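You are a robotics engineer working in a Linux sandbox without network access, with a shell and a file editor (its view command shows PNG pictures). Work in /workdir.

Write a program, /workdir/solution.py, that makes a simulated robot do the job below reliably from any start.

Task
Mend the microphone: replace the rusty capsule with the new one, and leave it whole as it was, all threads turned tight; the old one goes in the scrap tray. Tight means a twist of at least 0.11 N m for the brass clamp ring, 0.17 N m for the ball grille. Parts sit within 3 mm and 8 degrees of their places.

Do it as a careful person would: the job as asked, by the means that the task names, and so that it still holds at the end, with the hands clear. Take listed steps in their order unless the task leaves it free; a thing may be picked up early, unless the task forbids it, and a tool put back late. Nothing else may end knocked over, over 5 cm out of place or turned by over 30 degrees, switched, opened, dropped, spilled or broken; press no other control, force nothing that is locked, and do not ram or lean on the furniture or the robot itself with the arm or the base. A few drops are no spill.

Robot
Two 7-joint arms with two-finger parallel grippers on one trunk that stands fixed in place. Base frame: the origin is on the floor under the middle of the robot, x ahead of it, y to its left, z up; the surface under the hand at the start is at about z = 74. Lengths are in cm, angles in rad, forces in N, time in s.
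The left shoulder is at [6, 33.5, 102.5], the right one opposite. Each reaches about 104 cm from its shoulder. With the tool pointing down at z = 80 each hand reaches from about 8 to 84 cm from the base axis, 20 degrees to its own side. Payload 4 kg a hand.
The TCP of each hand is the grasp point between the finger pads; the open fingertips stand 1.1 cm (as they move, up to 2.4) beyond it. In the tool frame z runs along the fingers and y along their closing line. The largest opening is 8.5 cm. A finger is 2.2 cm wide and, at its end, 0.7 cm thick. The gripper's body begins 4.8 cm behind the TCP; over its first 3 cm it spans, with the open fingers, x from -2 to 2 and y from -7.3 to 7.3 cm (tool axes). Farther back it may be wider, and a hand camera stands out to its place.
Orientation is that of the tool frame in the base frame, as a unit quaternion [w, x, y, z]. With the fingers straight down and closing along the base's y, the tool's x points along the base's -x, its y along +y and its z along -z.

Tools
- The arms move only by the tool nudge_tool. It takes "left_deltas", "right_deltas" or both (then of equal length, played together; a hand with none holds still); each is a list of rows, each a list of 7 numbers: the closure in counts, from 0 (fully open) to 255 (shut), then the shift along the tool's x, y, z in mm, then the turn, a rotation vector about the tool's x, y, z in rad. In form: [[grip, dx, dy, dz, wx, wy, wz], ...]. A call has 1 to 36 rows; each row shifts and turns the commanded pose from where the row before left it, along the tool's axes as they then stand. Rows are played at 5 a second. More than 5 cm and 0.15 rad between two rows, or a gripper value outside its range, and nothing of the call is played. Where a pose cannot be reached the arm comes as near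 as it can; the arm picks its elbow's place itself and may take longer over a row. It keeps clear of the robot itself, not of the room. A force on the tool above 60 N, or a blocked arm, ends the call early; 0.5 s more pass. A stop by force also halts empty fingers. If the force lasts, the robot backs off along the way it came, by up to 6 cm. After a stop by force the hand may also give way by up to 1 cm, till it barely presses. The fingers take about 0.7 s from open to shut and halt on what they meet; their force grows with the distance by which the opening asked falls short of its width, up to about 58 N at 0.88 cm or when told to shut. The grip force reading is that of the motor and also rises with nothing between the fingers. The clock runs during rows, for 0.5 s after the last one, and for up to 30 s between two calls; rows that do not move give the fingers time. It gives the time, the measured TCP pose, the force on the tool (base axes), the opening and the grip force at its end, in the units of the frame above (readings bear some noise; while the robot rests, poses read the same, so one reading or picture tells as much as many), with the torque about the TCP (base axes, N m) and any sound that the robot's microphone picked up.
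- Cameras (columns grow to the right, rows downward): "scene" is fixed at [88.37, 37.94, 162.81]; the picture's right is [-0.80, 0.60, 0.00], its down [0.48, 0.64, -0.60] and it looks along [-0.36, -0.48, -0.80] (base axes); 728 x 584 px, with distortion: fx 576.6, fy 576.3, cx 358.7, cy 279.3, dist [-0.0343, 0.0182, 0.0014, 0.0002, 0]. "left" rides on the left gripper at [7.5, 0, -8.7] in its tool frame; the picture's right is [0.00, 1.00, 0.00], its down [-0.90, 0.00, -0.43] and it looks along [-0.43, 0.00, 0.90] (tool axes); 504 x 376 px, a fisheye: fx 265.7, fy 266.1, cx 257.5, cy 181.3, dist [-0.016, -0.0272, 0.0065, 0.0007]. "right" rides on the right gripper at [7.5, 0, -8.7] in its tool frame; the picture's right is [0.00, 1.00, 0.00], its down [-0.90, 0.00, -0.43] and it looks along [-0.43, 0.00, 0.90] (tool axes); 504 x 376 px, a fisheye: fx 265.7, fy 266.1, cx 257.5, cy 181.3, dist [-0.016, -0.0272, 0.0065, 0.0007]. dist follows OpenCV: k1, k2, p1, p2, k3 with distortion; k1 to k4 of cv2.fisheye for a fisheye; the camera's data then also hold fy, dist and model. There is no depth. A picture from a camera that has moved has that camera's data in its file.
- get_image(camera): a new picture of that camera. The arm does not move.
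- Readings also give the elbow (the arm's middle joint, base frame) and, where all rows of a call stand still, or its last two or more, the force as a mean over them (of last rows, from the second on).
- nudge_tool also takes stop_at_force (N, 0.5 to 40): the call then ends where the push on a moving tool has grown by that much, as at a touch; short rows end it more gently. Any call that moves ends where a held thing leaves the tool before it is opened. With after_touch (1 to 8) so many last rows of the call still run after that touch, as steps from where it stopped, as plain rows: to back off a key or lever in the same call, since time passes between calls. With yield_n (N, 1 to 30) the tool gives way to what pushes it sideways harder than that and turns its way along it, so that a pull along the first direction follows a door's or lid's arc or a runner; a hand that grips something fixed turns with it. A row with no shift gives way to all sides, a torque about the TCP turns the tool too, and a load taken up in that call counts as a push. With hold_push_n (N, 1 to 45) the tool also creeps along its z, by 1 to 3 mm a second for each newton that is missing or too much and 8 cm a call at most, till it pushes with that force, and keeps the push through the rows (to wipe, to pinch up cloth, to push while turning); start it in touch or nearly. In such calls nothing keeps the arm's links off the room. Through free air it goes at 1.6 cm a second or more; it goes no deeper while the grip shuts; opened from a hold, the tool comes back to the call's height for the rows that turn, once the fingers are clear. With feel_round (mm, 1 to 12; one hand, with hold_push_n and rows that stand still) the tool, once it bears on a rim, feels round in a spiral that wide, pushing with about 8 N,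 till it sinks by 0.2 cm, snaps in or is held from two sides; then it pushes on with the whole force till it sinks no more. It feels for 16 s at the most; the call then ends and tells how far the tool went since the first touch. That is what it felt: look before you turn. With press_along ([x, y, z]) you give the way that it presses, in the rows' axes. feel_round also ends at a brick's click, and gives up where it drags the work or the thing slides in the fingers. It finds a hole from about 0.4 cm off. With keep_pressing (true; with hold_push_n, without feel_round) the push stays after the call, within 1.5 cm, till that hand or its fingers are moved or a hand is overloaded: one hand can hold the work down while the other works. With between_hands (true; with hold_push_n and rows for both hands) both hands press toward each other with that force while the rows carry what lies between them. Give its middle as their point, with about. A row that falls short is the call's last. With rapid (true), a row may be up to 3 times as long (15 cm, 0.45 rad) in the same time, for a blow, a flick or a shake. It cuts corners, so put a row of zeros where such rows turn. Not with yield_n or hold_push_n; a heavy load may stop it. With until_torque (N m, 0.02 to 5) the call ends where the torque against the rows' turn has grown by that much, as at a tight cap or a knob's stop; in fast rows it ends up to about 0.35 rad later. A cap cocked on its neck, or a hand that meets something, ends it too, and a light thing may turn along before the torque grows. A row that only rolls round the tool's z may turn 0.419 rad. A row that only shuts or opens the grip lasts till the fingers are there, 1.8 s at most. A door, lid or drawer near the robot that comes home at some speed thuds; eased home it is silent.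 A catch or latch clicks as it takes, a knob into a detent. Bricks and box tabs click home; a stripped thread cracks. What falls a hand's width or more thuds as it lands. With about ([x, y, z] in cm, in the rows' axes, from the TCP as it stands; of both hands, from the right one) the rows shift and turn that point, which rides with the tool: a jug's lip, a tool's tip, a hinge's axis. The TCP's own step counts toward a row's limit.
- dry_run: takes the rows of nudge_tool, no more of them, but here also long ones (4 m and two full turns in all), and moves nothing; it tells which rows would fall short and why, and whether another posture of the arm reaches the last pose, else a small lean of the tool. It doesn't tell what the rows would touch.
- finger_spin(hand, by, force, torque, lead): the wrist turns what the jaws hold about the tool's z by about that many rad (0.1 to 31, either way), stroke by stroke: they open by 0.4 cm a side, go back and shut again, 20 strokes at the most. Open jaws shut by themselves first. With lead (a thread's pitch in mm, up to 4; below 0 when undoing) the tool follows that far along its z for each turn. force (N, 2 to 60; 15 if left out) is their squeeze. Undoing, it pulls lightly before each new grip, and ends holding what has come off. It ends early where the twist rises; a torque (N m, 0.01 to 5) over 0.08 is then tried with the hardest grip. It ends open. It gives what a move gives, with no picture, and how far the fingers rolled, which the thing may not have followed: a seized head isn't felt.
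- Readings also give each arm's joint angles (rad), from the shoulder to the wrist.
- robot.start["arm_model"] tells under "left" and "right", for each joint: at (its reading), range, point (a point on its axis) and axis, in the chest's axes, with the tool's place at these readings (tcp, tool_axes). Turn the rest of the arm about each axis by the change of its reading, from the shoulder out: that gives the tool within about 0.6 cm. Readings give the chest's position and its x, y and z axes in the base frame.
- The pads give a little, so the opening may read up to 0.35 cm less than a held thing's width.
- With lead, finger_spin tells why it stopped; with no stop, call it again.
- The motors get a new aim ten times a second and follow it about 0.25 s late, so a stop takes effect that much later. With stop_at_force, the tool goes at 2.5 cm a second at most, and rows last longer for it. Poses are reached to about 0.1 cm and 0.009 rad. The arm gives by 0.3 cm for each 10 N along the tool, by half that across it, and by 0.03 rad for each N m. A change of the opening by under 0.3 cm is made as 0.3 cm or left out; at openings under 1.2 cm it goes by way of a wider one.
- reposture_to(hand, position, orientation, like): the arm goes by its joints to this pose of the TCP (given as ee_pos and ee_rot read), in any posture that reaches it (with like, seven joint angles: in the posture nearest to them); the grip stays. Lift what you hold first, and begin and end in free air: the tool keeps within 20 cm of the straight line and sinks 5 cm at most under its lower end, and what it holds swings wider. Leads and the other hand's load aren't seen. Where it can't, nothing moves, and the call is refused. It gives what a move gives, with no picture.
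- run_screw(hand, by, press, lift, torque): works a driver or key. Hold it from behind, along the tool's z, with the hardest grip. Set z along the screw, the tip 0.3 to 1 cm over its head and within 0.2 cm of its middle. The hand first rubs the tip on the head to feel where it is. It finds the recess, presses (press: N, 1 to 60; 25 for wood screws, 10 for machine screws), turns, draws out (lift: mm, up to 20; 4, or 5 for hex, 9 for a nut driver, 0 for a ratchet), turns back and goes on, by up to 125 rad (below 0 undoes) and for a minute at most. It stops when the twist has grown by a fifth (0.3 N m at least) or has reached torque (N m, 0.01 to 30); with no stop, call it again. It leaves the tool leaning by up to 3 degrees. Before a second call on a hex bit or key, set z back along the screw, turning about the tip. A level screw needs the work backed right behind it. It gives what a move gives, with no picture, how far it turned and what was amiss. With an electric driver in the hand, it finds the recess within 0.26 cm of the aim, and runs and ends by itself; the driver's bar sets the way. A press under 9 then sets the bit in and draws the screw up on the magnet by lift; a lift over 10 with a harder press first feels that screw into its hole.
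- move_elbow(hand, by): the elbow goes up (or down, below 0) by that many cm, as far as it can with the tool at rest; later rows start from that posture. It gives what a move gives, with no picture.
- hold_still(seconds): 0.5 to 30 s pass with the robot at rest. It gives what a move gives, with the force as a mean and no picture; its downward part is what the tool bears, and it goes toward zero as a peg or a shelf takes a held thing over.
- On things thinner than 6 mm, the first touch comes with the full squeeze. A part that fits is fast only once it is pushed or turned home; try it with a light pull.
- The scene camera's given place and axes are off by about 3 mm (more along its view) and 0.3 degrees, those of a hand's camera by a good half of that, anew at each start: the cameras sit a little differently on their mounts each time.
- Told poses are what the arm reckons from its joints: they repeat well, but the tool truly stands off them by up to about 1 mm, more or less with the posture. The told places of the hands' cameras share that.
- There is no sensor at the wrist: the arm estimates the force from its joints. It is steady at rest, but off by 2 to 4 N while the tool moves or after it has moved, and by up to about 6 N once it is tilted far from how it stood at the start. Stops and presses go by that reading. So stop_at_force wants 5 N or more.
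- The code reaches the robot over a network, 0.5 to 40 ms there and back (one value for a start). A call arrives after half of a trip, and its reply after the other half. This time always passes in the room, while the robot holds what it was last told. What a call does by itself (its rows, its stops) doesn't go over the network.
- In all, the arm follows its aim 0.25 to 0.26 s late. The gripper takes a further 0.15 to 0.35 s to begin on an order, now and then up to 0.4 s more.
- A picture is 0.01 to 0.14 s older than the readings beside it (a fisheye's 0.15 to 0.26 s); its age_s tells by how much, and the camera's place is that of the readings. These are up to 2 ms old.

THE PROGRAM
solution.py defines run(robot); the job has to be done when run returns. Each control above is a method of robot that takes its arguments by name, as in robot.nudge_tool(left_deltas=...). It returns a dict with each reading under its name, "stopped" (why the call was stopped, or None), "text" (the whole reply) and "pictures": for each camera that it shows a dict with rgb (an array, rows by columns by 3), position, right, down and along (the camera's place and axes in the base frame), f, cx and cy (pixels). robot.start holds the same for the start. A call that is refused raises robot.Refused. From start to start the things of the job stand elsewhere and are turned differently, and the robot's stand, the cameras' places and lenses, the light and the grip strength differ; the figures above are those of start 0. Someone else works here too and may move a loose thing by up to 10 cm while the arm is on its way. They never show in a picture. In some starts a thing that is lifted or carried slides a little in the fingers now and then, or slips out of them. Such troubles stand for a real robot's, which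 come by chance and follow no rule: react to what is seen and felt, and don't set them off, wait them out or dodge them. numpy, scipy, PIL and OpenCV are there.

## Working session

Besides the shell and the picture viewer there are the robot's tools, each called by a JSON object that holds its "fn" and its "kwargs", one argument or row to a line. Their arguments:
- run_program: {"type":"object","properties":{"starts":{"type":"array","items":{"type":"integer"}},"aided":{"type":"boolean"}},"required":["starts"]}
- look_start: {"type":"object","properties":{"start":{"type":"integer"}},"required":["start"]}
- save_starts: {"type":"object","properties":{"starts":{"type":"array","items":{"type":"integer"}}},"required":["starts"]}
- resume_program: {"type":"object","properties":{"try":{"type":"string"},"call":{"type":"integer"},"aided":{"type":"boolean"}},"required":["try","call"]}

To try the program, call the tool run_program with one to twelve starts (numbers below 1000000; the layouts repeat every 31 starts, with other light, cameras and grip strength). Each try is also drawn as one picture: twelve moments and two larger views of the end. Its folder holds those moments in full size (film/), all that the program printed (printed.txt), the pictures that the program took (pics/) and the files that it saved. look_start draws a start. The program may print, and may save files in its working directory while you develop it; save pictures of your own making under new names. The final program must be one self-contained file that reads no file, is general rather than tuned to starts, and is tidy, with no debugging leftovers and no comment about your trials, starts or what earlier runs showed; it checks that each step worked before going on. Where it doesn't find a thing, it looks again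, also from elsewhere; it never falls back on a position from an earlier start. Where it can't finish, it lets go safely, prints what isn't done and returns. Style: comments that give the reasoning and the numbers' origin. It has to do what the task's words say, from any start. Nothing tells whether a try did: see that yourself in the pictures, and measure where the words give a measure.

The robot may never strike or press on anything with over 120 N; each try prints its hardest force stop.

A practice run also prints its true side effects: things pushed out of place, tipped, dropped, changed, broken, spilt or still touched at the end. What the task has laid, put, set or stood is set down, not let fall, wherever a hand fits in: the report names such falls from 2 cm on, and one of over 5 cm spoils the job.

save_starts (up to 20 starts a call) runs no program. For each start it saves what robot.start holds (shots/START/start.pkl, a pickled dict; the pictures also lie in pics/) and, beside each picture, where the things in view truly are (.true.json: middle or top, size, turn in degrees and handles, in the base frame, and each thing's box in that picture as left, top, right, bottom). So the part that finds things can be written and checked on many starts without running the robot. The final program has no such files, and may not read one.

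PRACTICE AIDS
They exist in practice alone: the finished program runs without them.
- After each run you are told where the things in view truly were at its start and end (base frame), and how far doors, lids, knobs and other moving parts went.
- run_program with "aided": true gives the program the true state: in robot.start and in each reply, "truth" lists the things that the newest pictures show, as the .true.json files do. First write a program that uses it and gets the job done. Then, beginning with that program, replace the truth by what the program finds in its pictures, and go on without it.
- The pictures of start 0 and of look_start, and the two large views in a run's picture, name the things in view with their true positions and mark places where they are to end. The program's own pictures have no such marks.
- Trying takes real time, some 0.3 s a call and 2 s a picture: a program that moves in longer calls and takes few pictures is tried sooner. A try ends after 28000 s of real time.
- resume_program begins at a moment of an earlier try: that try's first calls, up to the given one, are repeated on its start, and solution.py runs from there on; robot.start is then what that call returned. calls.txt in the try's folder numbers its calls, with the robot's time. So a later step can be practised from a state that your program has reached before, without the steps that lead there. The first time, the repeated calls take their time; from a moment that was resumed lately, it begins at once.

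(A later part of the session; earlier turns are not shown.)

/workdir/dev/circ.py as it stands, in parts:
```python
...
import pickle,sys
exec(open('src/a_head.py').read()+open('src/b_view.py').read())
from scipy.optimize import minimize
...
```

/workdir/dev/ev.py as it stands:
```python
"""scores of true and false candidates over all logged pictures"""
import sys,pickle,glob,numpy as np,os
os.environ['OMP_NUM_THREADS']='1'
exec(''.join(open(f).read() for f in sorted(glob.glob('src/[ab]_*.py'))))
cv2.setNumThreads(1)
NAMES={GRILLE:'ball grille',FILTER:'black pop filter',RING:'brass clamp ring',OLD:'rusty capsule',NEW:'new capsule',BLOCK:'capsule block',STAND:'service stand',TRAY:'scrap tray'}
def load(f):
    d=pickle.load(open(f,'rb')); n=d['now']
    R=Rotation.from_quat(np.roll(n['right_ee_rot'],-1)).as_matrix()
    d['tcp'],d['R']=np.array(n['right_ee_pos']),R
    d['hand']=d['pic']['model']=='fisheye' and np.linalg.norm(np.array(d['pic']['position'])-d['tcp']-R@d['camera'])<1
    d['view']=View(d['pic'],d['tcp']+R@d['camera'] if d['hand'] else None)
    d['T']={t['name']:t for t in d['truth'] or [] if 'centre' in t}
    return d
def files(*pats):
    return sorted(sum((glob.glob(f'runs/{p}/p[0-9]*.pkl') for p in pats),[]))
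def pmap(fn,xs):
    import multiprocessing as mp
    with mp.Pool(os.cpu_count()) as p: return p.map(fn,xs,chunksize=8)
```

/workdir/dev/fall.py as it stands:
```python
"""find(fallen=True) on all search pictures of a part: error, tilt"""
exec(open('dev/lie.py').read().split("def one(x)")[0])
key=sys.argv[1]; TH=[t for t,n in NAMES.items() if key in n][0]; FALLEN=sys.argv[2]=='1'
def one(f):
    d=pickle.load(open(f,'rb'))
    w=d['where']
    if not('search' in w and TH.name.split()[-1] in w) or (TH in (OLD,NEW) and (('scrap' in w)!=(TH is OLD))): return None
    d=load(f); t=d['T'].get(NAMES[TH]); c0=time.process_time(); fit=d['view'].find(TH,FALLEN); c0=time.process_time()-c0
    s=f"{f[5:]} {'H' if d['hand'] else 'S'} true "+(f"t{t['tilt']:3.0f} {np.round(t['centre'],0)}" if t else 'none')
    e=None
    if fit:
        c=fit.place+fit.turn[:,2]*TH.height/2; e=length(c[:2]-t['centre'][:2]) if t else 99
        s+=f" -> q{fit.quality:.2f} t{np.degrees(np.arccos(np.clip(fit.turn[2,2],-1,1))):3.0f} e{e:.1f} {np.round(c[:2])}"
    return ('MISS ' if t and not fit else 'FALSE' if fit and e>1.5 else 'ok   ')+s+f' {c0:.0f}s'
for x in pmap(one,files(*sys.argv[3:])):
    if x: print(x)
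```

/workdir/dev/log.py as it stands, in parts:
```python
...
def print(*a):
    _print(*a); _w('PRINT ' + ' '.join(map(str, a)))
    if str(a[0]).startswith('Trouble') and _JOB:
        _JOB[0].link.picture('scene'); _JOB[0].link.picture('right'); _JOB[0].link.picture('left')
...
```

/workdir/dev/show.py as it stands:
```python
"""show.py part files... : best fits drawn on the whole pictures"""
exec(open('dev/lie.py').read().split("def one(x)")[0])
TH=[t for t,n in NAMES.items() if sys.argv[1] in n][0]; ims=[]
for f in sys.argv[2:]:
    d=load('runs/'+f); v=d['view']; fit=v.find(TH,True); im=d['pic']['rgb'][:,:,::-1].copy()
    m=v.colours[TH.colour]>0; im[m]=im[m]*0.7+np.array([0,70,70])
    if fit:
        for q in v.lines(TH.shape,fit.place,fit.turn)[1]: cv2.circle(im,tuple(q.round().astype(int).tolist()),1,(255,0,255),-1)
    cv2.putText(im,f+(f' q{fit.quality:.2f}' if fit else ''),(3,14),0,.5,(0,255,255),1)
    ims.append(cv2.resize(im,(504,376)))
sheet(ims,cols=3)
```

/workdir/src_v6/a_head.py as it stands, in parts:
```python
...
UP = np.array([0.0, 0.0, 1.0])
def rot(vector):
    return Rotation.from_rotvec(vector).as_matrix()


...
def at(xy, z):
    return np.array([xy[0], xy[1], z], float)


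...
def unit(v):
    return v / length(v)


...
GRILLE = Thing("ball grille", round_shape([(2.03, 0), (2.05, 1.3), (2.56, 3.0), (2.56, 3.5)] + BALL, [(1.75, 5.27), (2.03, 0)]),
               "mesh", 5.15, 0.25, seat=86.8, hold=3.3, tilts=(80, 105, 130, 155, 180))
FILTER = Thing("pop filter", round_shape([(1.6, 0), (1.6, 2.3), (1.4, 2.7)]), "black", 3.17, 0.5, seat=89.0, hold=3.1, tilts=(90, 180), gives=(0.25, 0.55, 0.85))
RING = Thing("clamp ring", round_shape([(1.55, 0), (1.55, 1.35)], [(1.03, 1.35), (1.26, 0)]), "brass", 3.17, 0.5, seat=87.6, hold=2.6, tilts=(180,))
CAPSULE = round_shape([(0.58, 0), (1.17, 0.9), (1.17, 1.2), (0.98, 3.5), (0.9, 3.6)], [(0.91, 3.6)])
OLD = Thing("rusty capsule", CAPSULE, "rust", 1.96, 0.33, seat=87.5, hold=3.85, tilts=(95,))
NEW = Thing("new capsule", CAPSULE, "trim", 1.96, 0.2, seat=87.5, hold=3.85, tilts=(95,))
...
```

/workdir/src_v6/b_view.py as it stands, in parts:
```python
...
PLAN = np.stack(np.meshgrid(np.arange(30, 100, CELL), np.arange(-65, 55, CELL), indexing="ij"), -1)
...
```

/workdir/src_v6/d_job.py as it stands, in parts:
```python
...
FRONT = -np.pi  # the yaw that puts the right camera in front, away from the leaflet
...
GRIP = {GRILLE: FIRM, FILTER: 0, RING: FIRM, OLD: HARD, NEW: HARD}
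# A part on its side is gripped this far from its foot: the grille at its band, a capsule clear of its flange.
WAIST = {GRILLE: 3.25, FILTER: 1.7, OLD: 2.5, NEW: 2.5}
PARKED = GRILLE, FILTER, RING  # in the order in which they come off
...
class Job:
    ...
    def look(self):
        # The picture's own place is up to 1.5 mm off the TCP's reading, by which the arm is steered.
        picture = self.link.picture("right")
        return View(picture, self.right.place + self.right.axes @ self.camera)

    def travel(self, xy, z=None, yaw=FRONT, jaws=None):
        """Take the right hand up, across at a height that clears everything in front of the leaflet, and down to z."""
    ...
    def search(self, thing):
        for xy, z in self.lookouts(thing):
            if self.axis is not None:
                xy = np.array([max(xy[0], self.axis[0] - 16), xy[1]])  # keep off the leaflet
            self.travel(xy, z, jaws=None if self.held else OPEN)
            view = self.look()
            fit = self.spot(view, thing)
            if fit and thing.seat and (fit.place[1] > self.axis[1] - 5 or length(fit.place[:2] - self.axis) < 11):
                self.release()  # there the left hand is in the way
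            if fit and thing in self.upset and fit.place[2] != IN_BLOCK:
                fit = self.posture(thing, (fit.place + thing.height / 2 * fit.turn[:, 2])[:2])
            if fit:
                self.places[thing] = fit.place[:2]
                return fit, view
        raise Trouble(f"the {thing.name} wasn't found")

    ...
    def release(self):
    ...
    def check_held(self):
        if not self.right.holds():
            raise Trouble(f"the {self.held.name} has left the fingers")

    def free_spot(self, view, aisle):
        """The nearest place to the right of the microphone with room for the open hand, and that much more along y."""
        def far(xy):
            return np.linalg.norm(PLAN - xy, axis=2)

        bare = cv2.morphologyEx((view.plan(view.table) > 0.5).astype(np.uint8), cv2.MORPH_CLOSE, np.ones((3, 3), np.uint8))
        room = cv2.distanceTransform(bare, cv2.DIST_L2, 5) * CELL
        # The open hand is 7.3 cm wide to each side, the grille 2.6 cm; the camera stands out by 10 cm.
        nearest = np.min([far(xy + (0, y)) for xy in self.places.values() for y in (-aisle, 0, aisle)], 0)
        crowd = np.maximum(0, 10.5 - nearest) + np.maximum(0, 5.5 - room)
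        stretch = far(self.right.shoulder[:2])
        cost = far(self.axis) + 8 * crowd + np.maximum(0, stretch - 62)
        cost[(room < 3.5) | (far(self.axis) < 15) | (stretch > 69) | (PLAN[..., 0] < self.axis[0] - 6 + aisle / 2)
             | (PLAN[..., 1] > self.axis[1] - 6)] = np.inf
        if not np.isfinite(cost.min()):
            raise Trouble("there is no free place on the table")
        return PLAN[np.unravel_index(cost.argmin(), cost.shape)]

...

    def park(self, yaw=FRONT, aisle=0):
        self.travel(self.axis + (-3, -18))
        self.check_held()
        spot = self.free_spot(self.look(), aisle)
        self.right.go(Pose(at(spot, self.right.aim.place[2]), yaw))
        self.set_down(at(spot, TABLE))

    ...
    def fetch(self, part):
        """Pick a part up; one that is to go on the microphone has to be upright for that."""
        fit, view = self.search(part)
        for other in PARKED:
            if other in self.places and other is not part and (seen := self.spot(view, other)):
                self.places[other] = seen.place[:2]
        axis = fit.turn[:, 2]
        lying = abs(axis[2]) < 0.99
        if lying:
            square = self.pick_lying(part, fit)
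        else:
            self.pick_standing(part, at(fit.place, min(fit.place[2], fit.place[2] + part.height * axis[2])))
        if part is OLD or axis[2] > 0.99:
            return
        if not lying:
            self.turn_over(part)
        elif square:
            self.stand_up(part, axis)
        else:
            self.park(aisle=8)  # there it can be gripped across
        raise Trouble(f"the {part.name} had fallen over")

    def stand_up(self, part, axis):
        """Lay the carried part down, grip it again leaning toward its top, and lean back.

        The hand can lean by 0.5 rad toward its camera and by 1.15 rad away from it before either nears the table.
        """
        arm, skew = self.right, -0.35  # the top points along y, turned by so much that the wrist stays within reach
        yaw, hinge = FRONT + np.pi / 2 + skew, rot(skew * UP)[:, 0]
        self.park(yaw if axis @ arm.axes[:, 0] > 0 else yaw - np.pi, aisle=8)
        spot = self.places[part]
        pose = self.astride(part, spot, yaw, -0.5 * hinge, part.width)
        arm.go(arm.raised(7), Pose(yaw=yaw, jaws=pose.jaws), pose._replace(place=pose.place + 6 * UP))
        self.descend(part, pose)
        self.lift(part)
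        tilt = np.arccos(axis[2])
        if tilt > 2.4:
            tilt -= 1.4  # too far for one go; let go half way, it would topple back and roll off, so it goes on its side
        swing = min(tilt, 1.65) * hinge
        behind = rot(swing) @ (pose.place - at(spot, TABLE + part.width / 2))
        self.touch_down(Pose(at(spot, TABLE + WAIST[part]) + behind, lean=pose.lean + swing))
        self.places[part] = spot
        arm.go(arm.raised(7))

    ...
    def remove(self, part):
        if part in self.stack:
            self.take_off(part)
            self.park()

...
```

View /workdir/v/a.png

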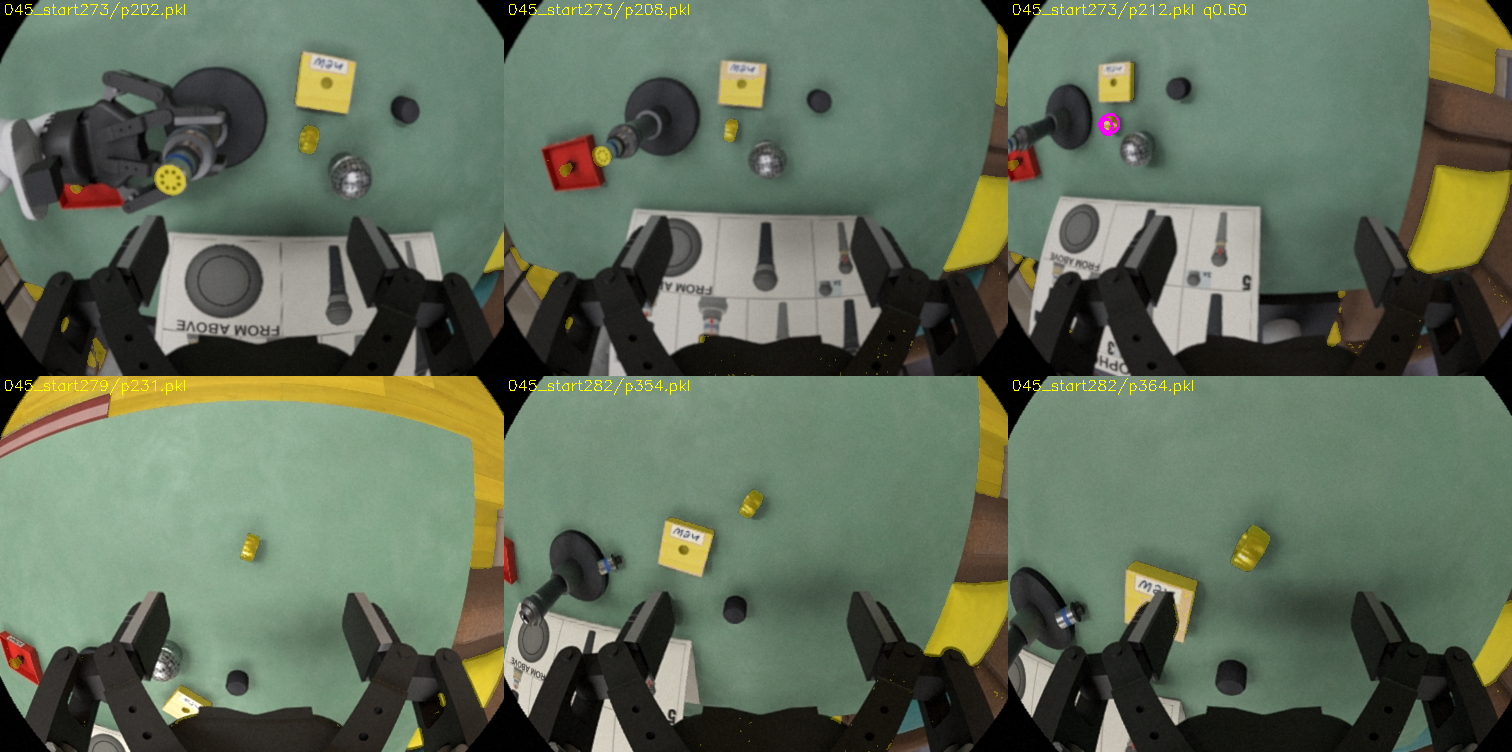

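```bash
cd /workdir && python3 - <<'EOF'
p='src/a_head.py'; s=open(p).read()
s=s.replace('seat=87.6, hold=2.6, tilts=(180,))','seat=87.6, hold=2.6, tilts=(90, 180))')
open(p,'w').write(s)
p='src/d_job.py'; s=open(p).read()
s=s.replace('''# A part on its side is gripped this far from its foot: the grille at its band, a capsule clear of its flange.
WAIST = {GRILLE: 3.25, FILTER: 1.7, OLD: 2.5, NEW: 2.5}''','''# A part on its side is gripped this far from its foot: the grille at its band, a capsule clear of its flange,
# and the ring with half a finger, so that it can be stood on the table.
WAIST = {GRILLE: 3.25, FILTER: 1.7, RING: 1.2, OLD: 2.5, NEW: 2.5}''')
s=s.replace('''                xy = np.array([max(xy[0], self.axis[0] - 16), xy[1]])  # keep off the leaflet
''','''                xy = np.array([max(xy[0], self.axis[0] - 16), xy[1]])  # keep off the leaflet
                if xy[1] > self.axis[1] + 2:
                    self.release()  # with the right hand there, the left couldn't get out any more
''')
s=s.replace('''    def free_spot(self, view, aisle):
        """The nearest place to the right of the microphone with room for the open hand, and that much more along y."""
        def far(xy):
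            return np.linalg.norm(PLAN - xy, axis=2)

''','''    def free_spot(self, aisle=0):
        """The nearest place to the right of the microphone with room for the open hand, and that much more along y."""
        def far(xy):
            return np.linalg.norm(PLAN - xy, axis=2)

        self.travel(self.axis + (-3, -18))
        self.check_held()
        view = self.look()
''')
s=s.replace('''    def park(self, yaw=FRONT, aisle=0):
        self.travel(self.axis + (-3, -18))
        self.check_held()
        spot = self.free_spot(self.look(), aisle)
''','''    def park(self, spot, yaw=FRONT):
''')
s=s.replace("(stretch > 69)","(stretch > 68)")
s=s.replace("self.park(aisle=8)  #","self.park(self.free_spot(aisle=8))  #")
s=s.replace("self.park()","self.park(self.free_spot())")
s=s.replace('''        arm, skew = self.right, -0.35  # the top points along y, turned by so much that the wrist stays within reach
        yaw, hinge = FRONT + np.pi / 2 + skew, rot(skew * UP)[:, 0]
        self.park(yaw if axis @ arm.axes[:, 0] > 0 else yaw - np.pi, aisle=8)
        spot = self.places[part]
''','''        arm, top_at_camera = self.right, axis @ self.right.axes[:, 0] > 0
        spot = self.free_spot(aisle=8)
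        # With the hinge 0.15 rad off the line from the shoulder, both leans leave the wrist equally far from it.
        hinge = rot(-0.15 * UP) @ unit(at(spot - arm.shoulder[:2], 0))
        yaw = FRONT + np.pi / 2 + np.arctan2(hinge[1], hinge[0])
        self.park(spot, yaw if top_at_camera else yaw - np.pi)
''')
open(p,'w').write(s)
EOF
grep -n "park" src/d_job.py; python3 dev/fall.py ring 1 045_start273 045_start279 045_start282 | head -60;  python3 dev/show.py ring 045_start273/p202.pkl 045_start273/p208.pkl 045_start273/p214.pkl 045_start279/p231.pkl 045_start282/p360.pkl 045_start282/p364.pkl
```

```text
258:    def park(self, spot, yaw=FRONT):
349:            self.park(self.free_spot(aisle=8))  # there it can be gripped across
362:        self.park(spot, yaw if top_at_camera else yaw - np.pi)
472:            self.park(self.free_spot())
633:            return None if part is keep else self.park(self.free_spot())
ok   045_start273/p181.pkl H true t  0 [ 53. -24.  75.] -> q0.99 t  0 e0.1 [ 53. -24.] 0s
ok   045_start273/p202.pkl H true t 90 [57. -5. 76.] -> q0.94 t 90 e0.0 [57. -5.] 0s
ok   045_start273/p206.pkl S true t 90 [57. -5. 76.] -> q0.82 t 90 e0.3 [57. -5.] 1s
ok   045_start273/p208.pkl H true t 90 [57. -5. 76.] -> q0.67 t 90 e0.1 [57. -4.] 0s
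ok   045_start273/p210.pkl H true t 90 [57. -5. 76.] -> q0.88 t 90 e0.2 [57. -5.] 0s
ok   045_start273/p212.pkl H true t 90 [57. -5. 76.] -> q0.79 t 90 e0.2 [57. -4.] 0s
ok   045_start273/p214.pkl H true t 90 [57. -5. 76.] -> q0.82 t 90 e0.1 [57. -5.] 0s
ok   045_start273/p216.pkl H true t 90 [57. -5. 76.] -> q0.87 t 90 e0.1 [57. -5.] 0s
ok   045_start273/p218.pkl H true t 90 [57. -5. 76.] -> q0.85 t 90 e0.0 [57. -5.] 0s
ok   045_start273/p220.pkl H true t 90 [57. -5. 76.] -> q0.63 t 90 e0.2 [57. -4.] 0s
ok   045_start273/p239.pkl H true t 90 [57. -5. 76.] -> q0.95 t 90 e0.0 [57. -5.] 0s
ok   045_start273/p243.pkl S true t 90 [57. -5. 76.] -> q0.77 t 90 e0.3 [57. -5.] 1s
ok   045_start273/p245.pkl H true t 90 [57. -5. 76.] -> q0.65 t 90 e0.2 [57. -4.] 0s
ok   045_start273/p247.pkl H true t 90 [57. -5. 76.] -> q0.86 t 90 e0.2 [57. -5.] 0s
ok   045_start273/p249.pkl H true t 90 [57. -5. 76.] -> q0.74 t 90 e0.3 [57. -4.] 0s
ok   045_start273/p251.pkl H true t 90 [57. -5. 76.] -> q0.77 t 90 e0.0 [57. -5.] 0s
ok   045_start273/p253.pkl H true t 90 [57. -5. 76.] -> q0.92 t 90 e0.1 [57. -5.] 0s
ok   045_start273/p255.pkl H true t 90 [57. -5. 76.] -> q0.79 t 90 e0.1 [57. -5.] 0s
ok   045_start273/p257.pkl H true t 90 [57. -5. 76.] -> q0.64 t 90 e0.1 [57. -4.] 0s
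ok   045_start273/p276.pkl H true t 90 [57. -5. 76.] -> q0.92 t 90 e0.1 [57. -5.] 0s
ok   045_start273/p280.pkl S true t 90 [57. -5. 76.] -> q0.77 t 90 e0.3 [57. -5.] 1s
ok   045_start273/p282.pkl H true t 90 [57. -5. 76.] -> q0.67 t 90 e0.2 [57. -4.] 0s
ok   045_start273/p284.pkl H true t 90 [57. -5. 76.] -> q0.89 t 90 e0.1 [57. -5.] 0s
ok   045_start273/p286.pkl H true t 90 [57. -5. 76.] -> q0.76 t 90 e0.2 [57. -4.] 0s
ok   045_start273/p288.pkl H true t 90 [57. -5. 76.] -> q0.77 t 90 e0.0 [57. -5.] 0s
ok   045_start273/p290.pkl H true t 90 [57. -5. 76.] -> q0.91 t 90 e0.1 [57. -5.] 0s
ok   045_start273/p292.pkl H true t 90 [57. -5. 76.] -> q0.80 t 90 e0.1 [57. -5.] 0s
ok   045_start273/p294.pkl H true t 90 [57. -5. 76.] -> q0.60 t 90 e0.2 [57. -4.] 0s
ok   045_start273/p313.pkl H true t 90 [57. -5. 76.] -> q0.92 t 90 e0.1 [57. -5.] 0s
ok   045_start273/p317.pkl S true t 90 [57. -5. 76.] -> q0.83 t 90 e0.3 [57. -5.] 1s
ok   045_start273/p319.pkl H true t 90 [57. -5. 76.] -> q0.65 t 90 e0.2 [57. -4.] 0s
ok   045_start273/p321.pkl H true t 90 [57. -5. 76.] -> q0.85 t 90 e0.1 [57. -5.] 0s
ok   045_start273/p323.pkl H true t 90 [57. -5. 76.] -> q0.78 t 90 e0.2 [57. -4.] 0s
ok   045_start273/p325.pkl H true t 90 [57. -5. 76.] -> q0.75 t 90 e0.0 [57. -5.] 0s
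ok   045_start273/p327.pkl H true t 90 [57. -5. 76.] -> q0.94 t 90 e0.1 [57. -5.] 0s
ok   045_start273/p329.pkl H true t 90 [57. -5. 76.] -> q0.77 t 90 e0.1 [57. -5.] 0s
ok   045_start273/p331.pkl H true t 90 [57. -5. 76.] -> q0.73 t 90 e0.2 [57. -4.] 0s
ok   045_start273/p350.pkl H true t 90 [57. -5. 76.] -> q0.91 t 90 e0.1 [57. -5.] 1s
ok   045_start273/p354.pkl S true t 90 [57. -5. 76.] -> q0.81 t 90 e0.3 [57. -5.] 1s
ok   045_start273/p356.pkl H true t 90 [57. -5. 76.] -> q0.62 t 90 e0.1 [57. -5.] 0s
ok   045_start273/p358.pkl H true t 90 [57. -5. 76.] -> q0.87 t 90 e0.1 [57. -5.] 0s
ok   045_start273/p360.pkl H true t 90 [57. -5. 76.] -> q0.73 t 90 e0.3 [57. -4.] 0s
ok   045_start273/p362.pkl H true t 90 [57. -5. 76.] -> q0.77 t 90 e0.1 [57. -5.] 0s
ok   045_start273/p364.pkl H true t 90 [57. -5. 76.] -> q0.91 t 90 e0.1 [57. -5.] 0s
ok   045_start273/p366.pkl H true t 90 [57. -5. 76.] -> q0.79 t 90 e0.1 [57. -5.] 0s
ok   045_start273/p368.pkl H true t 90 [57. -5. 76.] -> q0.67 t 90 e0.2 [57. -4.] 0s
ok   045_start273/p387.pkl H true t 90 [57. -5. 76.] -> q0.93 t 90 e0.1 [57. -5.] 0s
ok   045_start273/p391.pkl S true t 90 [57. -5. 76.] -> q0.77 t 90 e0.3 [57. -5.] 1s
ok   045_start273/p393.pkl H true t 90 [57. -5. 76.] -> q0.67 t 90 e0.2 [57. -5.] 0s
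ok   045_start273/p395.pkl H true t 90 [57. -5. 76.] -> q0.87 t 90 e0.1 [57. -5.] 0s
ok   045_start273/p397.pkl H true t 90 [57. -5. 76.] -> q0.79 t 90 e0.3 [57. -4.] 0s
ok   045_start273/p399.pkl H true t 90 [57. -5. 76.] -> q0.82 t 90 e0.0 [57. -5.] 0s
ok   045_start273/p401.pkl H true t 90 [57. -5. 76.] -> q0.92 t 90 e0.1 [57. -4.] 0s
ok   045_start273/p403.pkl H true t 90 [57. -5. 76.] -> q0.78 t 90 e0.1 [57. -5.] 0s
ok   045_start273/p405.pkl H true t 90 [57. -5. 76.] -> q0.58 t 90 e0.1 [57. -5.] 0s
ok   045_start273/p424.pkl H true t 90 [57. -5. 76.] -> q0.91 t 90 e0.1 [57. -5.] 0s
ok   045_start273/p428.pkl S true t 90 [57. -5. 76.] -> q0.80 t 90 e0.3 [57. -5.] 1s
ok   045_start273/p430.pkl H true t 90 [57. -5. 76.] -> q0.67 t 90 e0.1 [57. -5.] 0s
ok   045_start273/p432.pkl H true t 90 [57. -5. 76.] -> q0.91 t 90 e0.1 [57. -5.] 0s
ok   045_start273/p434.pkl H true t 90 [57. -5. 76.] -> q0.77 t 90 e0.3 [57. -4.] 1s
```

View /workdir/v/a.png

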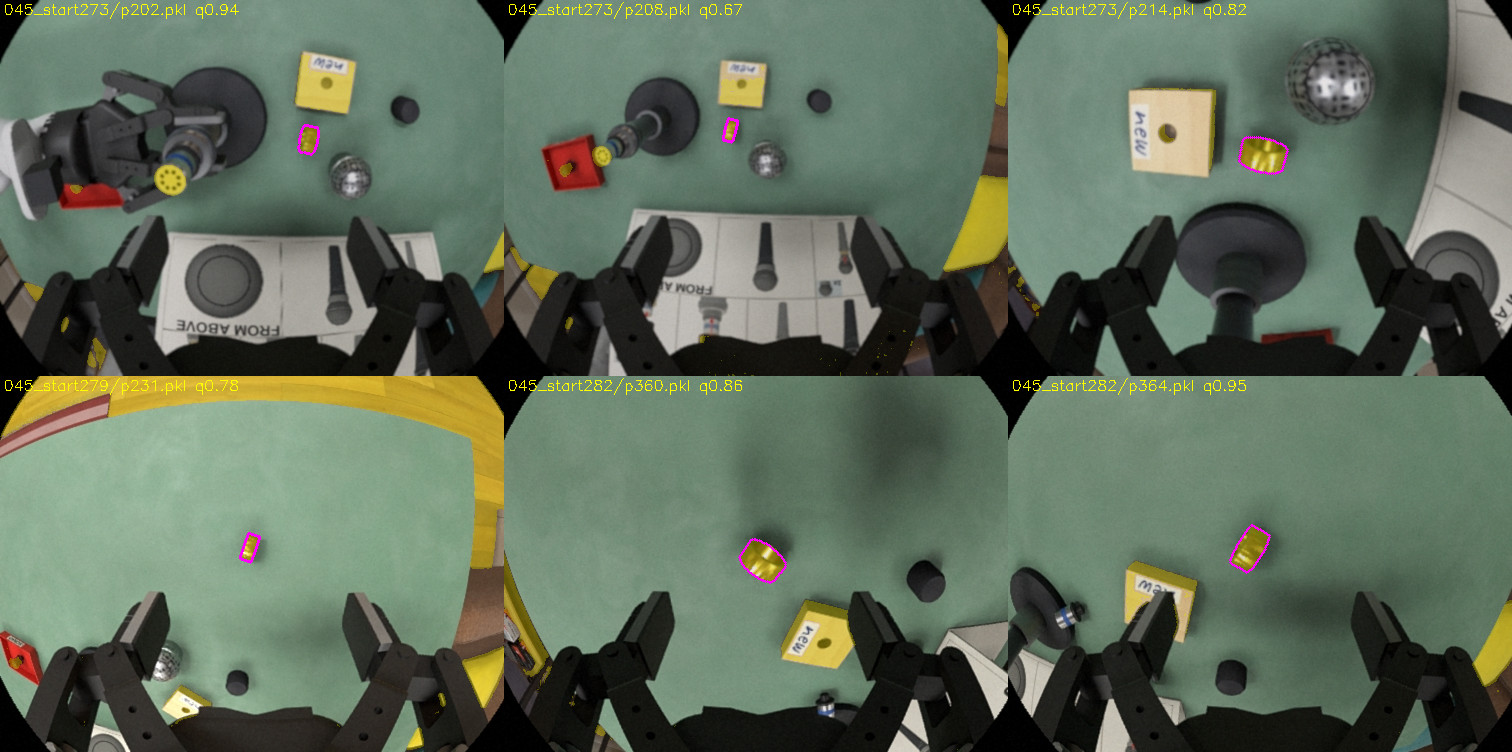

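```bash
cd /workdir && python3 dev/fall.py ring 1 '044*' '045*' '042*' | awk '{k=$1" "$5$6; } {print}' | python3 -c "
import sys,re,collections
c=collections.Counter()
for l in sys.stdin:
    m=re.search(r'true t *(\d+).*-> q[\d.]+ t *(\d+)',l)
    c[(l[:5],l.split()[2], (round(int(m[1])/90),round(int(m[2])/90)) if m else None)]+=1
for k in sorted(c,key=str): print(k,c[k])"; grep -o "^#[0-9]* [^ ]* [^ ]* [^ ]*\|F\[[^ ]*" runs/045_start282/log.txt | grep -B1 "^F\[" | grep -v "^--" | paste - - | awk '{print $1,$2,$4,$NF}' | tail -22
```

```text
('FALSE', 'true', (0, 0)) 8
('FALSE', 'true', (0, 1)) 25
('FALSE', 'true', (0, 2)) 3
('FALSE', 'true', (1, 0)) 2
('FALSE', 'true', (1, 1)) 12
('FALSE', 'true', (2, 0)) 5
('FALSE', 'true', (2, 1)) 11
('FALSE', 'true', (2, 2)) 5
('FALSE', 'true', None) 12
('MISS ', 'H', None) 73
('MISS ', 'S', None) 12
('ok   ', 'H', (0, 0)) 112
('ok   ', 'H', (1, 1)) 152
('ok   ', 'H', (2, 0)) 7
('ok   ', 'H', (2, 2)) 9
('ok   ', 'S', (0, 2)) 6
('ok   ', 'S', (1, 1)) 21
#32 PIC remove:grille/park F[58.9,-9.1,90.4]y93t0
#33 t=91.8 remove:grille/park F[58.9,-9.1,90.4]y93t1
#34 t=93.5 remove:grille/park/set_down:grille/touch_down:grille F[58.9,-9.1,90.4]y93t0
#35 t=96.2 remove:grille/park/set_down:grille/touch_down:grille F[58.9,-9.1,90.4]y93t1
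#37 t=98.1 remove:filter/take_off:filter/press_handle F[58.9,-9.1,90.4]y93t0
#40 t=104.3 remove:filter/take_off:filter/grip:filter F[58.9,-9.0,90.4]y93t1
#42 t=107.8 remove:filter/take_off:filter F[58.9,-9.0,93.7]y93t1
#43 t=110.5 remove:filter/park/travel F[56.0,-27.0,95.8]y93t1
#45 t=111.9 remove:filter/park F[53.0,-34.0,96.2]y91t0
#46 t=114.4 remove:filter/park/set_down:filter/touch_down:filter F[53.0,-34.1,78.6]y91t0
#47 t=117.3 remove:filter/park/set_down:filter/touch_down:filter F[53.0,-34.0,75.4]y91t0
#624 t=1113.5 mount:filter/fetch:filter/pick_standing:filter/travel F[50.8,-33.4,75.5]y88t5
#625 PIC mount:filter/fetch:filter/pick_standing:filter F[46.9,-32.4,75.4]y96t0
#626 PIC F[43.5,-31.4,75.4]y98t0 F[43.5,-31.4,75.4]y98t0
```

```bash
cd /workdir && python3 dev/fall.py ring 1 '044*' '045*' '042*' > /tmp/ring.txt; grep -v "^ok" /tmp/ring.txt | awk '{split($2,a,"/"); k=$1" "a[1]; if (c[k]++<3) print}'; grep "^ok.*t180.*t  0" /tmp/ring.txt; cat dev/events.py
```

```text
MISS 044_start275/p396.pkl S true t 90 [ 44. -30.  76.] 1s
MISS 044_start275/p400.pkl H true t 90 [ 44. -30.  76.] 0s
MISS 044_start275/p427.pkl S true t 90 [ 44. -30.  76.] 1s
FALSE044_start278/p376.pkl H true t  1 [59. -9. 88.] -> q0.61 t 90 e34.1 [ 58. -43.] 0s
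FALSE044_start278/p380.pkl S true t  0 [59. -9. 88.] -> q0.52 t 90 e17.5 [ 48. -23.] 1s
FALSE044_start278/p382.pkl H true t  0 [59. -9. 88.] -> q0.76 t 90 e34.2 [ 58. -43.] 0s
MISS 044_start278/p384.pkl H true t  0 [59. -9. 88.] 0s
FALSE044_start278/p386.pkl H true t  0 [59. -9. 88.] -> q0.54 t 90 e34.3 [ 58. -43.] 0s
FALSE044_start278/p388.pkl H true t  0 [59. -9. 88.] -> q0.62 t 90 e34.2 [ 58. -43.] 0s
FALSE044_start278/p407.pkl H true t  0 [59. -9. 88.] -> q0.60 t 90 e34.0 [ 58. -43.] 0s
FALSE044_start278/p411.pkl S true t  0 [59. -9. 88.] -> q0.54 t 90 e17.5 [ 48. -23.] 1s
FALSE044_start278/p413.pkl H true t  0 [59. -9. 88.] -> q0.76 t 90 e34.2 [ 58. -43.] 0s
MISS 044_start278/p415.pkl H true t  0 [59. -9. 88.] 1s
MISS 044_start278/p417.pkl H true t  0 [59. -9. 88.] 1s
FALSE044_start282/p278.pkl H true none -> q0.68 t180 e99.0 [ 63. -39.] 0s
FALSE044_start282/p280.pkl H true none -> q0.92 t180 e99.0 [ 63. -39.] 1s
FALSE044_start282/p282.pkl H true none -> q0.88 t180 e99.0 [ 63. -39.] 0s
FALSE044_start282/p284.pkl H true none -> q1.00 t180 e99.0 [ 63. -39.] 1s
MISS 044_start283/p157.pkl H true t180 [ 63. -20.  76.] 0s
MISS 044_start283/p161.pkl S true t180 [ 63. -20.  76.] 1s
FALSE044_start283/p163.pkl H true t180 [ 63. -20.  76.] -> q0.70 t 90 e29.8 [53.  8.] 0s
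FALSE044_start283/p165.pkl H true t180 [ 63. -20.  76.] -> q0.78 t180 e14.2 [ 53. -10.] 1s
MISS 044_start283/p167.pkl H true t180 [ 63. -20.  76.] 0s
FALSE044_start283/p169.pkl H true t180 [ 63. -20.  76.] -> q0.65 t 90 e36.4 [47. 12.] 0s
FALSE044_start283/p194.pkl H true t180 [ 63. -20.  76.] -> q0.66 t  0 e30.4 [53.  8.] 0s
FALSE044_start283/p196.pkl H true t180 [ 63. -20.  76.] -> q0.82 t 90 e14.2 [ 54. -10.] 0s
FALSE044_start283/p200.pkl H true t180 [ 63. -20.  76.] -> q0.65 t180 e36.2 [47. 12.] 1s
FALSE044_start283/p227.pkl H true t180 [ 63. -20.  76.] -> q0.68 t 90 e29.8 [53.  8.] 0s
FALSE044_start283/p229.pkl H true t180 [ 63. -20.  76.] -> q0.78 t180 e14.4 [ 53. -10.] 0s
FALSE044_start283/p233.pkl H true t180 [ 63. -20.  76.] -> q0.59 t180 e36.1 [47. 12.] 1s
FALSE044_start283/p258.pkl H true t180 [ 63. -20.  76.] -> q0.65 t 90 e29.8 [53.  8.] 0s
FALSE044_start283/p260.pkl H true t180 [ 63. -20.  76.] -> q0.83 t 90 e14.5 [ 53. -10.] 1s
FALSE044_start283/p264.pkl H true t180 [ 63. -20.  76.] -> q0.56 t 90 e36.2 [47. 12.] 1s
FALSE044_start283/p289.pkl H true t180 [ 63. -20.  76.] -> q0.67 t  0 e30.3 [53.  8.] 0s
FALSE044_start283/p291.pkl H true t180 [ 63. -20.  76.] -> q0.87 t  0 e14.7 [ 53. -10.] 1s
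FALSE044_start283/p295.pkl H true t180 [ 63. -20.  76.] -> q0.59 t180 e36.4 [47. 12.] 0s
FALSE044_start283/p322.pkl H true t180 [ 63. -20.  76.] -> q0.65 t 90 e29.8 [53.  8.] 0s
FALSE044_start283/p324.pkl H true t180 [ 63. -20.  76.] -> q0.78 t 90 e14.5 [ 53. -10.] 1s
FALSE044_start283/p328.pkl H true t180 [ 63. -20.  76.] -> q0.64 t 90 e36.3 [47. 12.] 0s
FALSE044_start283/p353.pkl H true t180 [ 63. -20.  76.] -> q0.73 t 90 e29.9 [53.  8.] 0s
FALSE044_start283/p355.pkl H true t180 [ 63. -20.  76.] -> q0.81 t  0 e14.3 [ 53. -10.] 1s
FALSE044_start283/p359.pkl H true t180 [ 63. -20.  76.] -> q0.60 t  0 e36.5 [47. 12.] 0s
FALSE045_start278/p233.pkl H true t  0 [ 64. -30.  76.] -> q0.53 t 90 e48.6 [44. 14.] 0s
FALSE045_start278/p239.pkl H true t  0 [ 64. -30.  76.] -> q0.68 t  0 e53.9 [43. 20.] 0s
FALSE045_start278/p241.pkl H true t  0 [ 64. -30.  76.] -> q0.72 t 90 e34.4 [53.  3.] 0s
FALSE045_start278/p243.pkl H true t  0 [ 64. -30.  76.] -> q0.86 t 90 e18.5 [ 54. -15.] 0s
MISS 045_start278/p245.pkl H true t  0 [ 64. -30.  76.] 1s
MISS 045_start278/p247.pkl H true t  0 [ 64. -30.  76.] 1s
MISS 045_start278/p249.pkl H true t  0 [ 64. -30.  76.] 0s
FALSE045_start278/p272.pkl H true t  0 [ 64. -30.  76.] -> q0.51 t180 e49.6 [43. 15.] 0s
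FALSE045_start278/p278.pkl H true t  0 [ 64. -30.  76.] -> q0.65 t180 e53.9 [43. 20.] 0s
FALSE045_start278/p280.pkl H true t  0 [ 64. -30.  76.] -> q0.71 t 90 e34.3 [53.  3.] 0s
FALSE045_start278/p282.pkl H true t  0 [ 64. -30.  76.] -> q0.84 t 90 e18.4 [ 54. -15.] 0s
FALSE045_start278/p317.pkl H true t  0 [ 64. -30.  76.] -> q0.66 t  0 e53.6 [43. 19.] 0s
FALSE045_start278/p319.pkl H true t  0 [ 64. -30.  76.] -> q0.68 t 90 e34.2 [53.  3.] 0s
FALSE045_start278/p321.pkl H true t  0 [ 64. -30.  76.] -> q0.85 t 90 e18.5 [ 54. -15.] 0s
FALSE045_start278/p350.pkl H true t  0 [ 64. -30.  76.] -> q0.51 t 90 e49.2 [44. 15.] 0s
FALSE045_start278/p356.pkl H true t  0 [ 64. -30.  76.] -> q0.66 t  0 e54.0 [43. 20.] 0s
FALSE045_start278/p358.pkl H true t  0 [ 64. -30.  76.] -> q0.74 t 90 e34.2 [53.  3.] 0s
FALSE045_start278/p360.pkl H true t  0 [ 64. -30.  76.] -> q0.80 t 90 e18.5 [ 54. -15.] 0s
FALSE045_start278/p389.pkl H true t  0 [ 64. -30.  76.] -> q0.54 t 90 e48.8 [44. 14.] 0s
FALSE045_start278/p395.pkl H true t  0 [ 64. -30.  76.] -> q0.65 t  0 e53.5 [43. 19.] 0s
FALSE045_start278/p397.pkl H true t  0 [ 64. -30.  76.] -> q0.76 t 90 e34.5 [53.  3.] 0s
FALSE045_start278/p399.pkl H true t  0 [ 64. -30.  76.] -> q0.83 t 90 e18.5 [ 54. -15.] 0s
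FALSE045_start278/p428.pkl H true t  0 [ 64. -30.  76.] -> q0.54 t 90 e48.5 [44. 14.] 0s
FALSE045_start278/p432.pkl S true t  0 [ 64. -30.  76.] -> q0.62 t 90 e17.5 [ 48. -24.] 1s
FALSE045_start278/p434.pkl H true t  0 [ 64. -30.  76.] -> q0.64 t  0 e53.6 [43. 19.] 0s
FALSE045_start278/p436.pkl H true t  0 [ 64. -30.  76.] -> q0.69 t  0 e34.7 [53.  3.] 0s
FALSE045_start278/p438.pkl H true t  0 [ 64. -30.  76.] -> q0.85 t 90 e18.4 [ 54. -15.] 0s
FALSE045_start278/p469.pkl H true t  0 [ 64. -30.  76.] -> q0.53 t180 e49.7 [43. 15.] 0s
FALSE045_start278/p475.pkl H true t  0 [ 64. -30.  76.] -> q0.67 t  0 e54.0 [43. 20.] 0s
FALSE045_start278/p477.pkl H true t  0 [ 64. -30.  76.] -> q0.70 t  0 e34.7 [53.  3.] 0s
FALSE045_start278/p485.pkl H true t  0 [ 64. -30.  76.] -> q0.80 t 90 e18.5 [ 54. -15.] 0s
MISS 045_start279/p225.pkl H true t 90 [ 82. -29.  76.] 0s
FALSE045_start279/p233.pkl H true t 90 [ 82. -29.  76.] -> q0.74 t  0 e46.7 [53.  8.] 0s
FALSE045_start279/p235.pkl H true t 90 [ 82. -29.  76.] -> q0.83 t 90 e34.2 [ 54. -10.] 0s
MISS 045_start279/p237.pkl H true t 90 [ 82. -29.  76.] 0s
MISS 045_start279/p258.pkl H true t 90 [ 82. -29.  76.] 0s
FALSE045_start279/p266.pkl H true t 90 [ 82. -29.  76.] -> q0.72 t 90 e46.1 [54.  7.] 0s
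FALSE045_start279/p268.pkl H true t 90 [ 82. -29.  76.] -> q0.82 t 90 e34.1 [ 54. -10.] 0s
FALSE045_start279/p299.pkl H true t 90 [ 82. -29.  76.] -> q0.68 t 90 e46.3 [54.  8.] 0s
FALSE045_start279/p301.pkl H true t 90 [ 82. -29.  76.] -> q0.83 t 90 e34.0 [ 54. -10.] 0s
FALSE045_start279/p332.pkl H true t 90 [ 82. -29.  76.] -> q0.69 t 90 e46.3 [54.  8.] 0s
FALSE045_start279/p334.pkl H true t 90 [ 82. -29.  76.] -> q0.83 t 90 e33.9 [ 54. -10.] 0s
FALSE045_start279/p365.pkl H true t 90 [ 82. -29.  76.] -> q0.68 t 90 e46.5 [54.  8.] 0s
FALSE045_start279/p367.pkl H true t 90 [ 82. -29.  76.] -> q0.81 t 90 e34.1 [ 54. -10.] 0s
FALSE045_start279/p398.pkl H true t 90 [ 82. -29.  76.] -> q0.70 t  0 e46.7 [53.  8.] 0s
FALSE045_start279/p400.pkl H true t 90 [ 82. -29.  76.] -> q0.84 t 90 e33.9 [ 54. -10.] 0s
FALSE045_start279/p433.pkl H true t 90 [ 82. -29.  76.] -> q0.69 t 90 e46.3 [54.  8.] 0s
FALSE045_start279/p435.pkl H true t 90 [ 82. -29.  76.] -> q0.85 t 90 e33.9 [ 54. -10.] 0s
FALSE045_start280/p201.pkl H true none -> q0.96 t  0 e99.0 [ 69. -28.] 0s
FALSE045_start280/p203.pkl H true none -> q0.94 t180 e99.0 [ 69. -28.] 1s
FALSE045_start280/p205.pkl H true none -> q0.90 t180 e99.0 [ 69. -28.] 0s
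FALSE045_start280/p207.pkl H true none -> q0.79 t180 e99.0 [ 69. -28.] 0s
FALSE045_start284/p210.pkl H true none -> q0.86 t180 e99.0 [ 70. -34.] 0s
FALSE045_start284/p212.pkl H true none -> q0.94 t180 e99.0 [ 70. -34.] 1s
FALSE045_start284/p214.pkl H true none -> q0.86 t180 e99.0 [ 70. -34.] 1s
FALSE045_start284/p216.pkl H true none -> q0.98 t180 e99.0 [ 70. -34.] 1s
ok   044_start279/p366.pkl H true t180 [ 54. -28.  75.] -> q0.81 t  0 e0.2 [ 54. -29.] 0s
ok   044_start279/p370.pkl H true t180 [ 54. -28.  75.] -> q0.78 t  0 e0.2 [ 54. -28.] 0s
ok   045_start281/p214.pkl H true t180 [ 69. -30.  75.] -> q0.70 t  0 e0.3 [ 69. -30.] 0s
ok   045_start281/p220.pkl H true t180 [ 69. -30.  75.] -> q0.74 t  0 e0.3 [ 69. -30.] 0s
ok   045_start283/p159.pkl H true t180 [ 61. -15.  75.] -> q0.70 t  0 e0.2 [ 62. -15.] 0s
ok   045_start283/p166.pkl H true t180 [ 61. -15.  75.] -> q0.86 t  0 e0.1 [ 61. -15.] 0s
ok   045_start283/p198.pkl H true t180 [ 66. -31.  75.] -> q0.78 t  0 e0.4 [ 67. -31.] 0s
import re,glob,sys
for f in sorted(sum((glob.glob(f'runs/{p}/log.txt') for p in sys.argv[1:]),[])):
    L=open(f).read().split('\n'); tg=None; out=[]
    for i,l in enumerate(L):
        m=re.match(r'#(\d+) t=([\d.]+) \(\d+\) (\S+) R p=(\S+) .* w=([\d.]+) ff=([\d.]+)',l)
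        if m:
            last=m
            if m[3].split('/')[-1].startswith('grip'): tg=float(m[2])
        if l.startswith('PRINT Trouble') and ('left the' in l or 'slid' in l or 'askew' in l) and tg:
            row=re.search(r'row (\d+)',l)
            out.append(f"   #{last[1]} +{float(last[2])-tg:4.1f}s row {row[1] if row else '-'} {last[3][-48:]} {last[4]} w={last[5]} ff={last[6]}")
    print(f.split('/')[1]); print('\n'.join(out)) if out else 0
```

```bash
cd /workdir && cat > dev/moves.py <<'EOF'
"""things that moved on the table while the right hand was far from them"""
import re,glob,sys,numpy as np
for f in sorted(sum((glob.glob(f'runs/{p}/log.txt') for p in sys.argv[1:]),[])):
    last={}; hand=np.zeros(3); low={}; out=[]; ax=None
    for l in open(f):
        m=re.search(r' R p=\[([^\]]+)\]',l)
        if m:
            hand=np.array(eval(m[1]))
            for k,p in last.items():
                if np.linalg.norm(hand[:2]-p[:2])<9 and hand[2]<p[2]+6: low[k]=True
        for k,c in re.findall(r'\b([GFRONBTL])\[([^\]]+)\]y',l):
            p=np.array(eval(c))
            if k in last and last[k][2]<78 and p[2]<78 and np.linalg.norm(p-last[k])>1.5 and not low.get(k):
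                out.append(f"   {l.split()[0]} {k} {last[k]} -> {p}  {' '.join(x for x in l.split()[1:5] if '/' in x)}")
            if k not in last or np.linalg.norm(p-last[k])>1.5: low[k]=np.linalg.norm(hand[:2]-p[:2])<9 and hand[2]<p[2]+6 and False
            last[k]=p
    if out: print(f.split('/')[1]); print('\n'.join(out[:6]))
EOF
ls -d runs/0[2-4]*/log.txt | sed 's/_start.*//' | uniq -c | tr '\n' ' '; python3 dev/moves.py '02*' '03*' '04[0-2]*' | cut -c1-160 | head -120
```

```text
      4 runs/022       4 runs/023       1 runs/024       8 runs/025       8 runs/026       8 runs/027      12 runs/028      12 runs/029      12 runs/031       4 runs/032      12 runs/034       1 runs/035       1 runs/036       1 runs/037      12 runs/038       1 runs/039       1 runs/040       1 runs/041      12 runs/042      12 runs/043      12 runs/044      12 runs/045 027_start140
   #159 F [ 55.3 -16.5  75.4] -> [ 57.3 -15.1  75.4]  mount:filter/fetch:filter
028_start145
   #137 R [ 68.6 -33.9  74.7] -> [ 69.3 -37.8  74.7]  mount:ring/fetch:ring
031_start217
   #162 F [ 66.6 -26.8  75.4] -> [ 70.7 -26.4  75.4]  mount:filter/fetch:filter
031_start221
   #165 F [ 51.  -26.4  75.4] -> [ 47.6 -25.5  75.4]  
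038_start233
   #126 R [ 54.4 -18.4  77.7] -> [ 53.9 -17.3  74.7]  mount:ring/screw_on:ring/lower_on:ring/travel
038_start234
   #169 F [ 59.2 -30.2  75.4] -> [ 57.2 -32.9  75.4]  mount:filter/fetch:filter
   #170 F [ 57.2 -32.9  75.4] -> [ 56.1 -34.4  75.4]  
038_start240
   #120 R [ 59.8 -47.7  74.7] -> [ 62.7 -51.6  74.7]  mount:ring/fetch:ring
039_start233
   #129 R [ 54.4 -18.4  77.7] -> [ 50.2 -15.   74.7]  mount:ring/fetch:ring/turn_over:ring/travel
042_start255
   #170 N [ 52.2 -84.9  52.7] -> [ 59.8 -60.9  20.8]  
```

```bash
cd /workdir && cat dev/lie.py | head -40; python3 - <<'EOF'
import json,glob,numpy as np
for s in range(31):
    for f in glob.glob(f'shots/{s}/pics/*scene*.true.json'):
        d=json.load(open(f))
        L=(d if isinstance(d,list) else d.get('things',d.get('truth',[])))
        T={t['name']:t for t in L if 'centre' in t}
        t=T['microphone leaflet']; print(s,np.round(np.array(t['centre'])-T['ball grille']['centre'],0)[:2],t['size'],t['yaw'])
EOF
```

```text
exec(open('dev/ev.py').read())
BY={v:k for k,v in NAMES.items()}
def draw(d,thing,fit,c,label,size=200):
    v=d['view']; p=v.project(np.array(c,float)); s=d['pic']['f']/length(np.array(c)-v.eye); h=int(max(3.2,thing.width*.95)*s)
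    im=cv2.copyMakeBorder(d['pic']['rgb'][:,:,::-1],h,h,h,h,0)[int(p[1]):int(p[1])+2*h,int(p[0]):int(p[0])+2*h]
    if im.shape[:2]!=(2*h,2*h): return None
    im=cv2.resize(im,(size,size),interpolation=cv2.INTER_CUBIC)
    if fit:
        for q in v.lines(thing.shape,fit.place,fit.turn)[1]: cv2.circle(im,tuple(((q-p.astype(int)+h+.5)*size/2/h).astype(int).tolist()),1,(255,0,255),-1)
    for i,l in enumerate(label): cv2.putText(im,l,(3,12+14*i),0,.42,(0,255,255),1)
    return im
def sheet(ims,out='v/a.png',cols=8):
    ims=[i for i in ims if i is not None]
    while len(ims)%cols: ims.append(0*ims[0])
    cv2.imwrite(out,np.vstack([np.hstack(ims[i:i+cols]) for i in range(0,len(ims),cols)]))
def one(x):
    d=load(x[0]); th=BY[x[1]]; t=time.process_time(); fit=d['view'].find(th,True); t=time.process_time()-t
    lab=[x[0].split('/')[1][-3:]+x[0][-8:-4]+f' t{x[4]}']
    if fit:
        c=fit.place+fit.turn[:,2]*th.height/2
        lab+=[f"q{fit.quality:.2f} t{np.degrees(np.arccos(np.clip(fit.turn[2,2],-1,1))):.0f} a{np.degrees(np.arctan2(fit.turn[1,2],fit.turn[0,2])):.0f} e{length(c[:2]-x[2][:2]):.1f} {t:.0f}s"]
    return draw(d,th,fit,x[2],lab)
if __name__=='__main__':
    r=pickle.load(open('v/lying.pk','rb'))
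    sel=[x for x in r if x[0].split('/')[1].startswith(tuple(sys.argv[2:])) and sys.argv[1] in x[1]]
    import multiprocessing as mp
    with mp.Pool(2) as p: sheet(p.map(one,sel))
0 [-25.  -8.] [42.0, 19.3, 26.5] 89.0
1 [-26.  -2.] [42.0, 19.3, 26.5] 93.0
2 [-21.  -2.] [42.0, 19.3, 26.5] 101.0
3 [-21.   4.] [42.0, 19.3, 26.5] 85.0
4 [-23.  -8.] [42.0, 19.3, 26.5] 80.0
5 [-22.  -1.] [42.0, 19.3, 26.5] 97.0
6 [-22.   4.] [42.0, 19.3, 26.5] 79.0
7 [-20.  -3.] [42.0, 19.3, 26.5] 90.0
8 [-22.   2.] [42.0, 19.3, 26.5] 103.0
9 [-19.   5.] [42.0, 19.3, 26.5] 92.0
10 [-22.  -1.] [42.0, 19.3, 26.5] 80.0
11 [-22.   2.] [42.0, 19.3, 26.5] 82.0
12 [-24.  11.] [42.0, 19.3, 26.5] 83.0
13 [-20.  10.] [42.0, 19.3, 26.5] 83.0
14 [-20.   6.] [42.0, 19.3, 26.5] 81.0
15 [-22.   6.] [42.0, 19.3, 26.5] 95.0
16 [-26.  -2.] [42.0, 19.3, 26.5] 90.0
17 [-22.   5.] [42.0, 19.3, 26.5] 98.0
18 [-22.  11.] [42.0, 19.3, 26.5] 86.0
19 [-23.  -1.] [42.0, 19.3, 26.5] 82.0
20 [-23.  -2.] [42.0, 19.3, 26.5] 94.0
21 [-23.   3.] [42.0, 19.3, 26.5] 81.0
22 [-25.   7.] [42.0, 19.3, 26.5] 93.0
23 [-24.  -6.] [42.0, 19.3, 26.5] 92.0
24 [-20. -12.] [42.0, 19.3, 26.5] 87.0
25 [-26. -13.] [42.0, 19.3, 26.5] 89.0
26 [-21.   9.] [42.0, 19.3, 26.5] 97.0
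27 [-18.   2.] [42.0, 19.3, 26.5] 90.0
28 [-20.   1.] [42.0, 19.3, 26.5] 94.0
29 [-23.  13.] [42.0, 19.3, 26.5] 94.0
30 [-25.   2.] [42.0, 19.3, 26.5] 83.0
```

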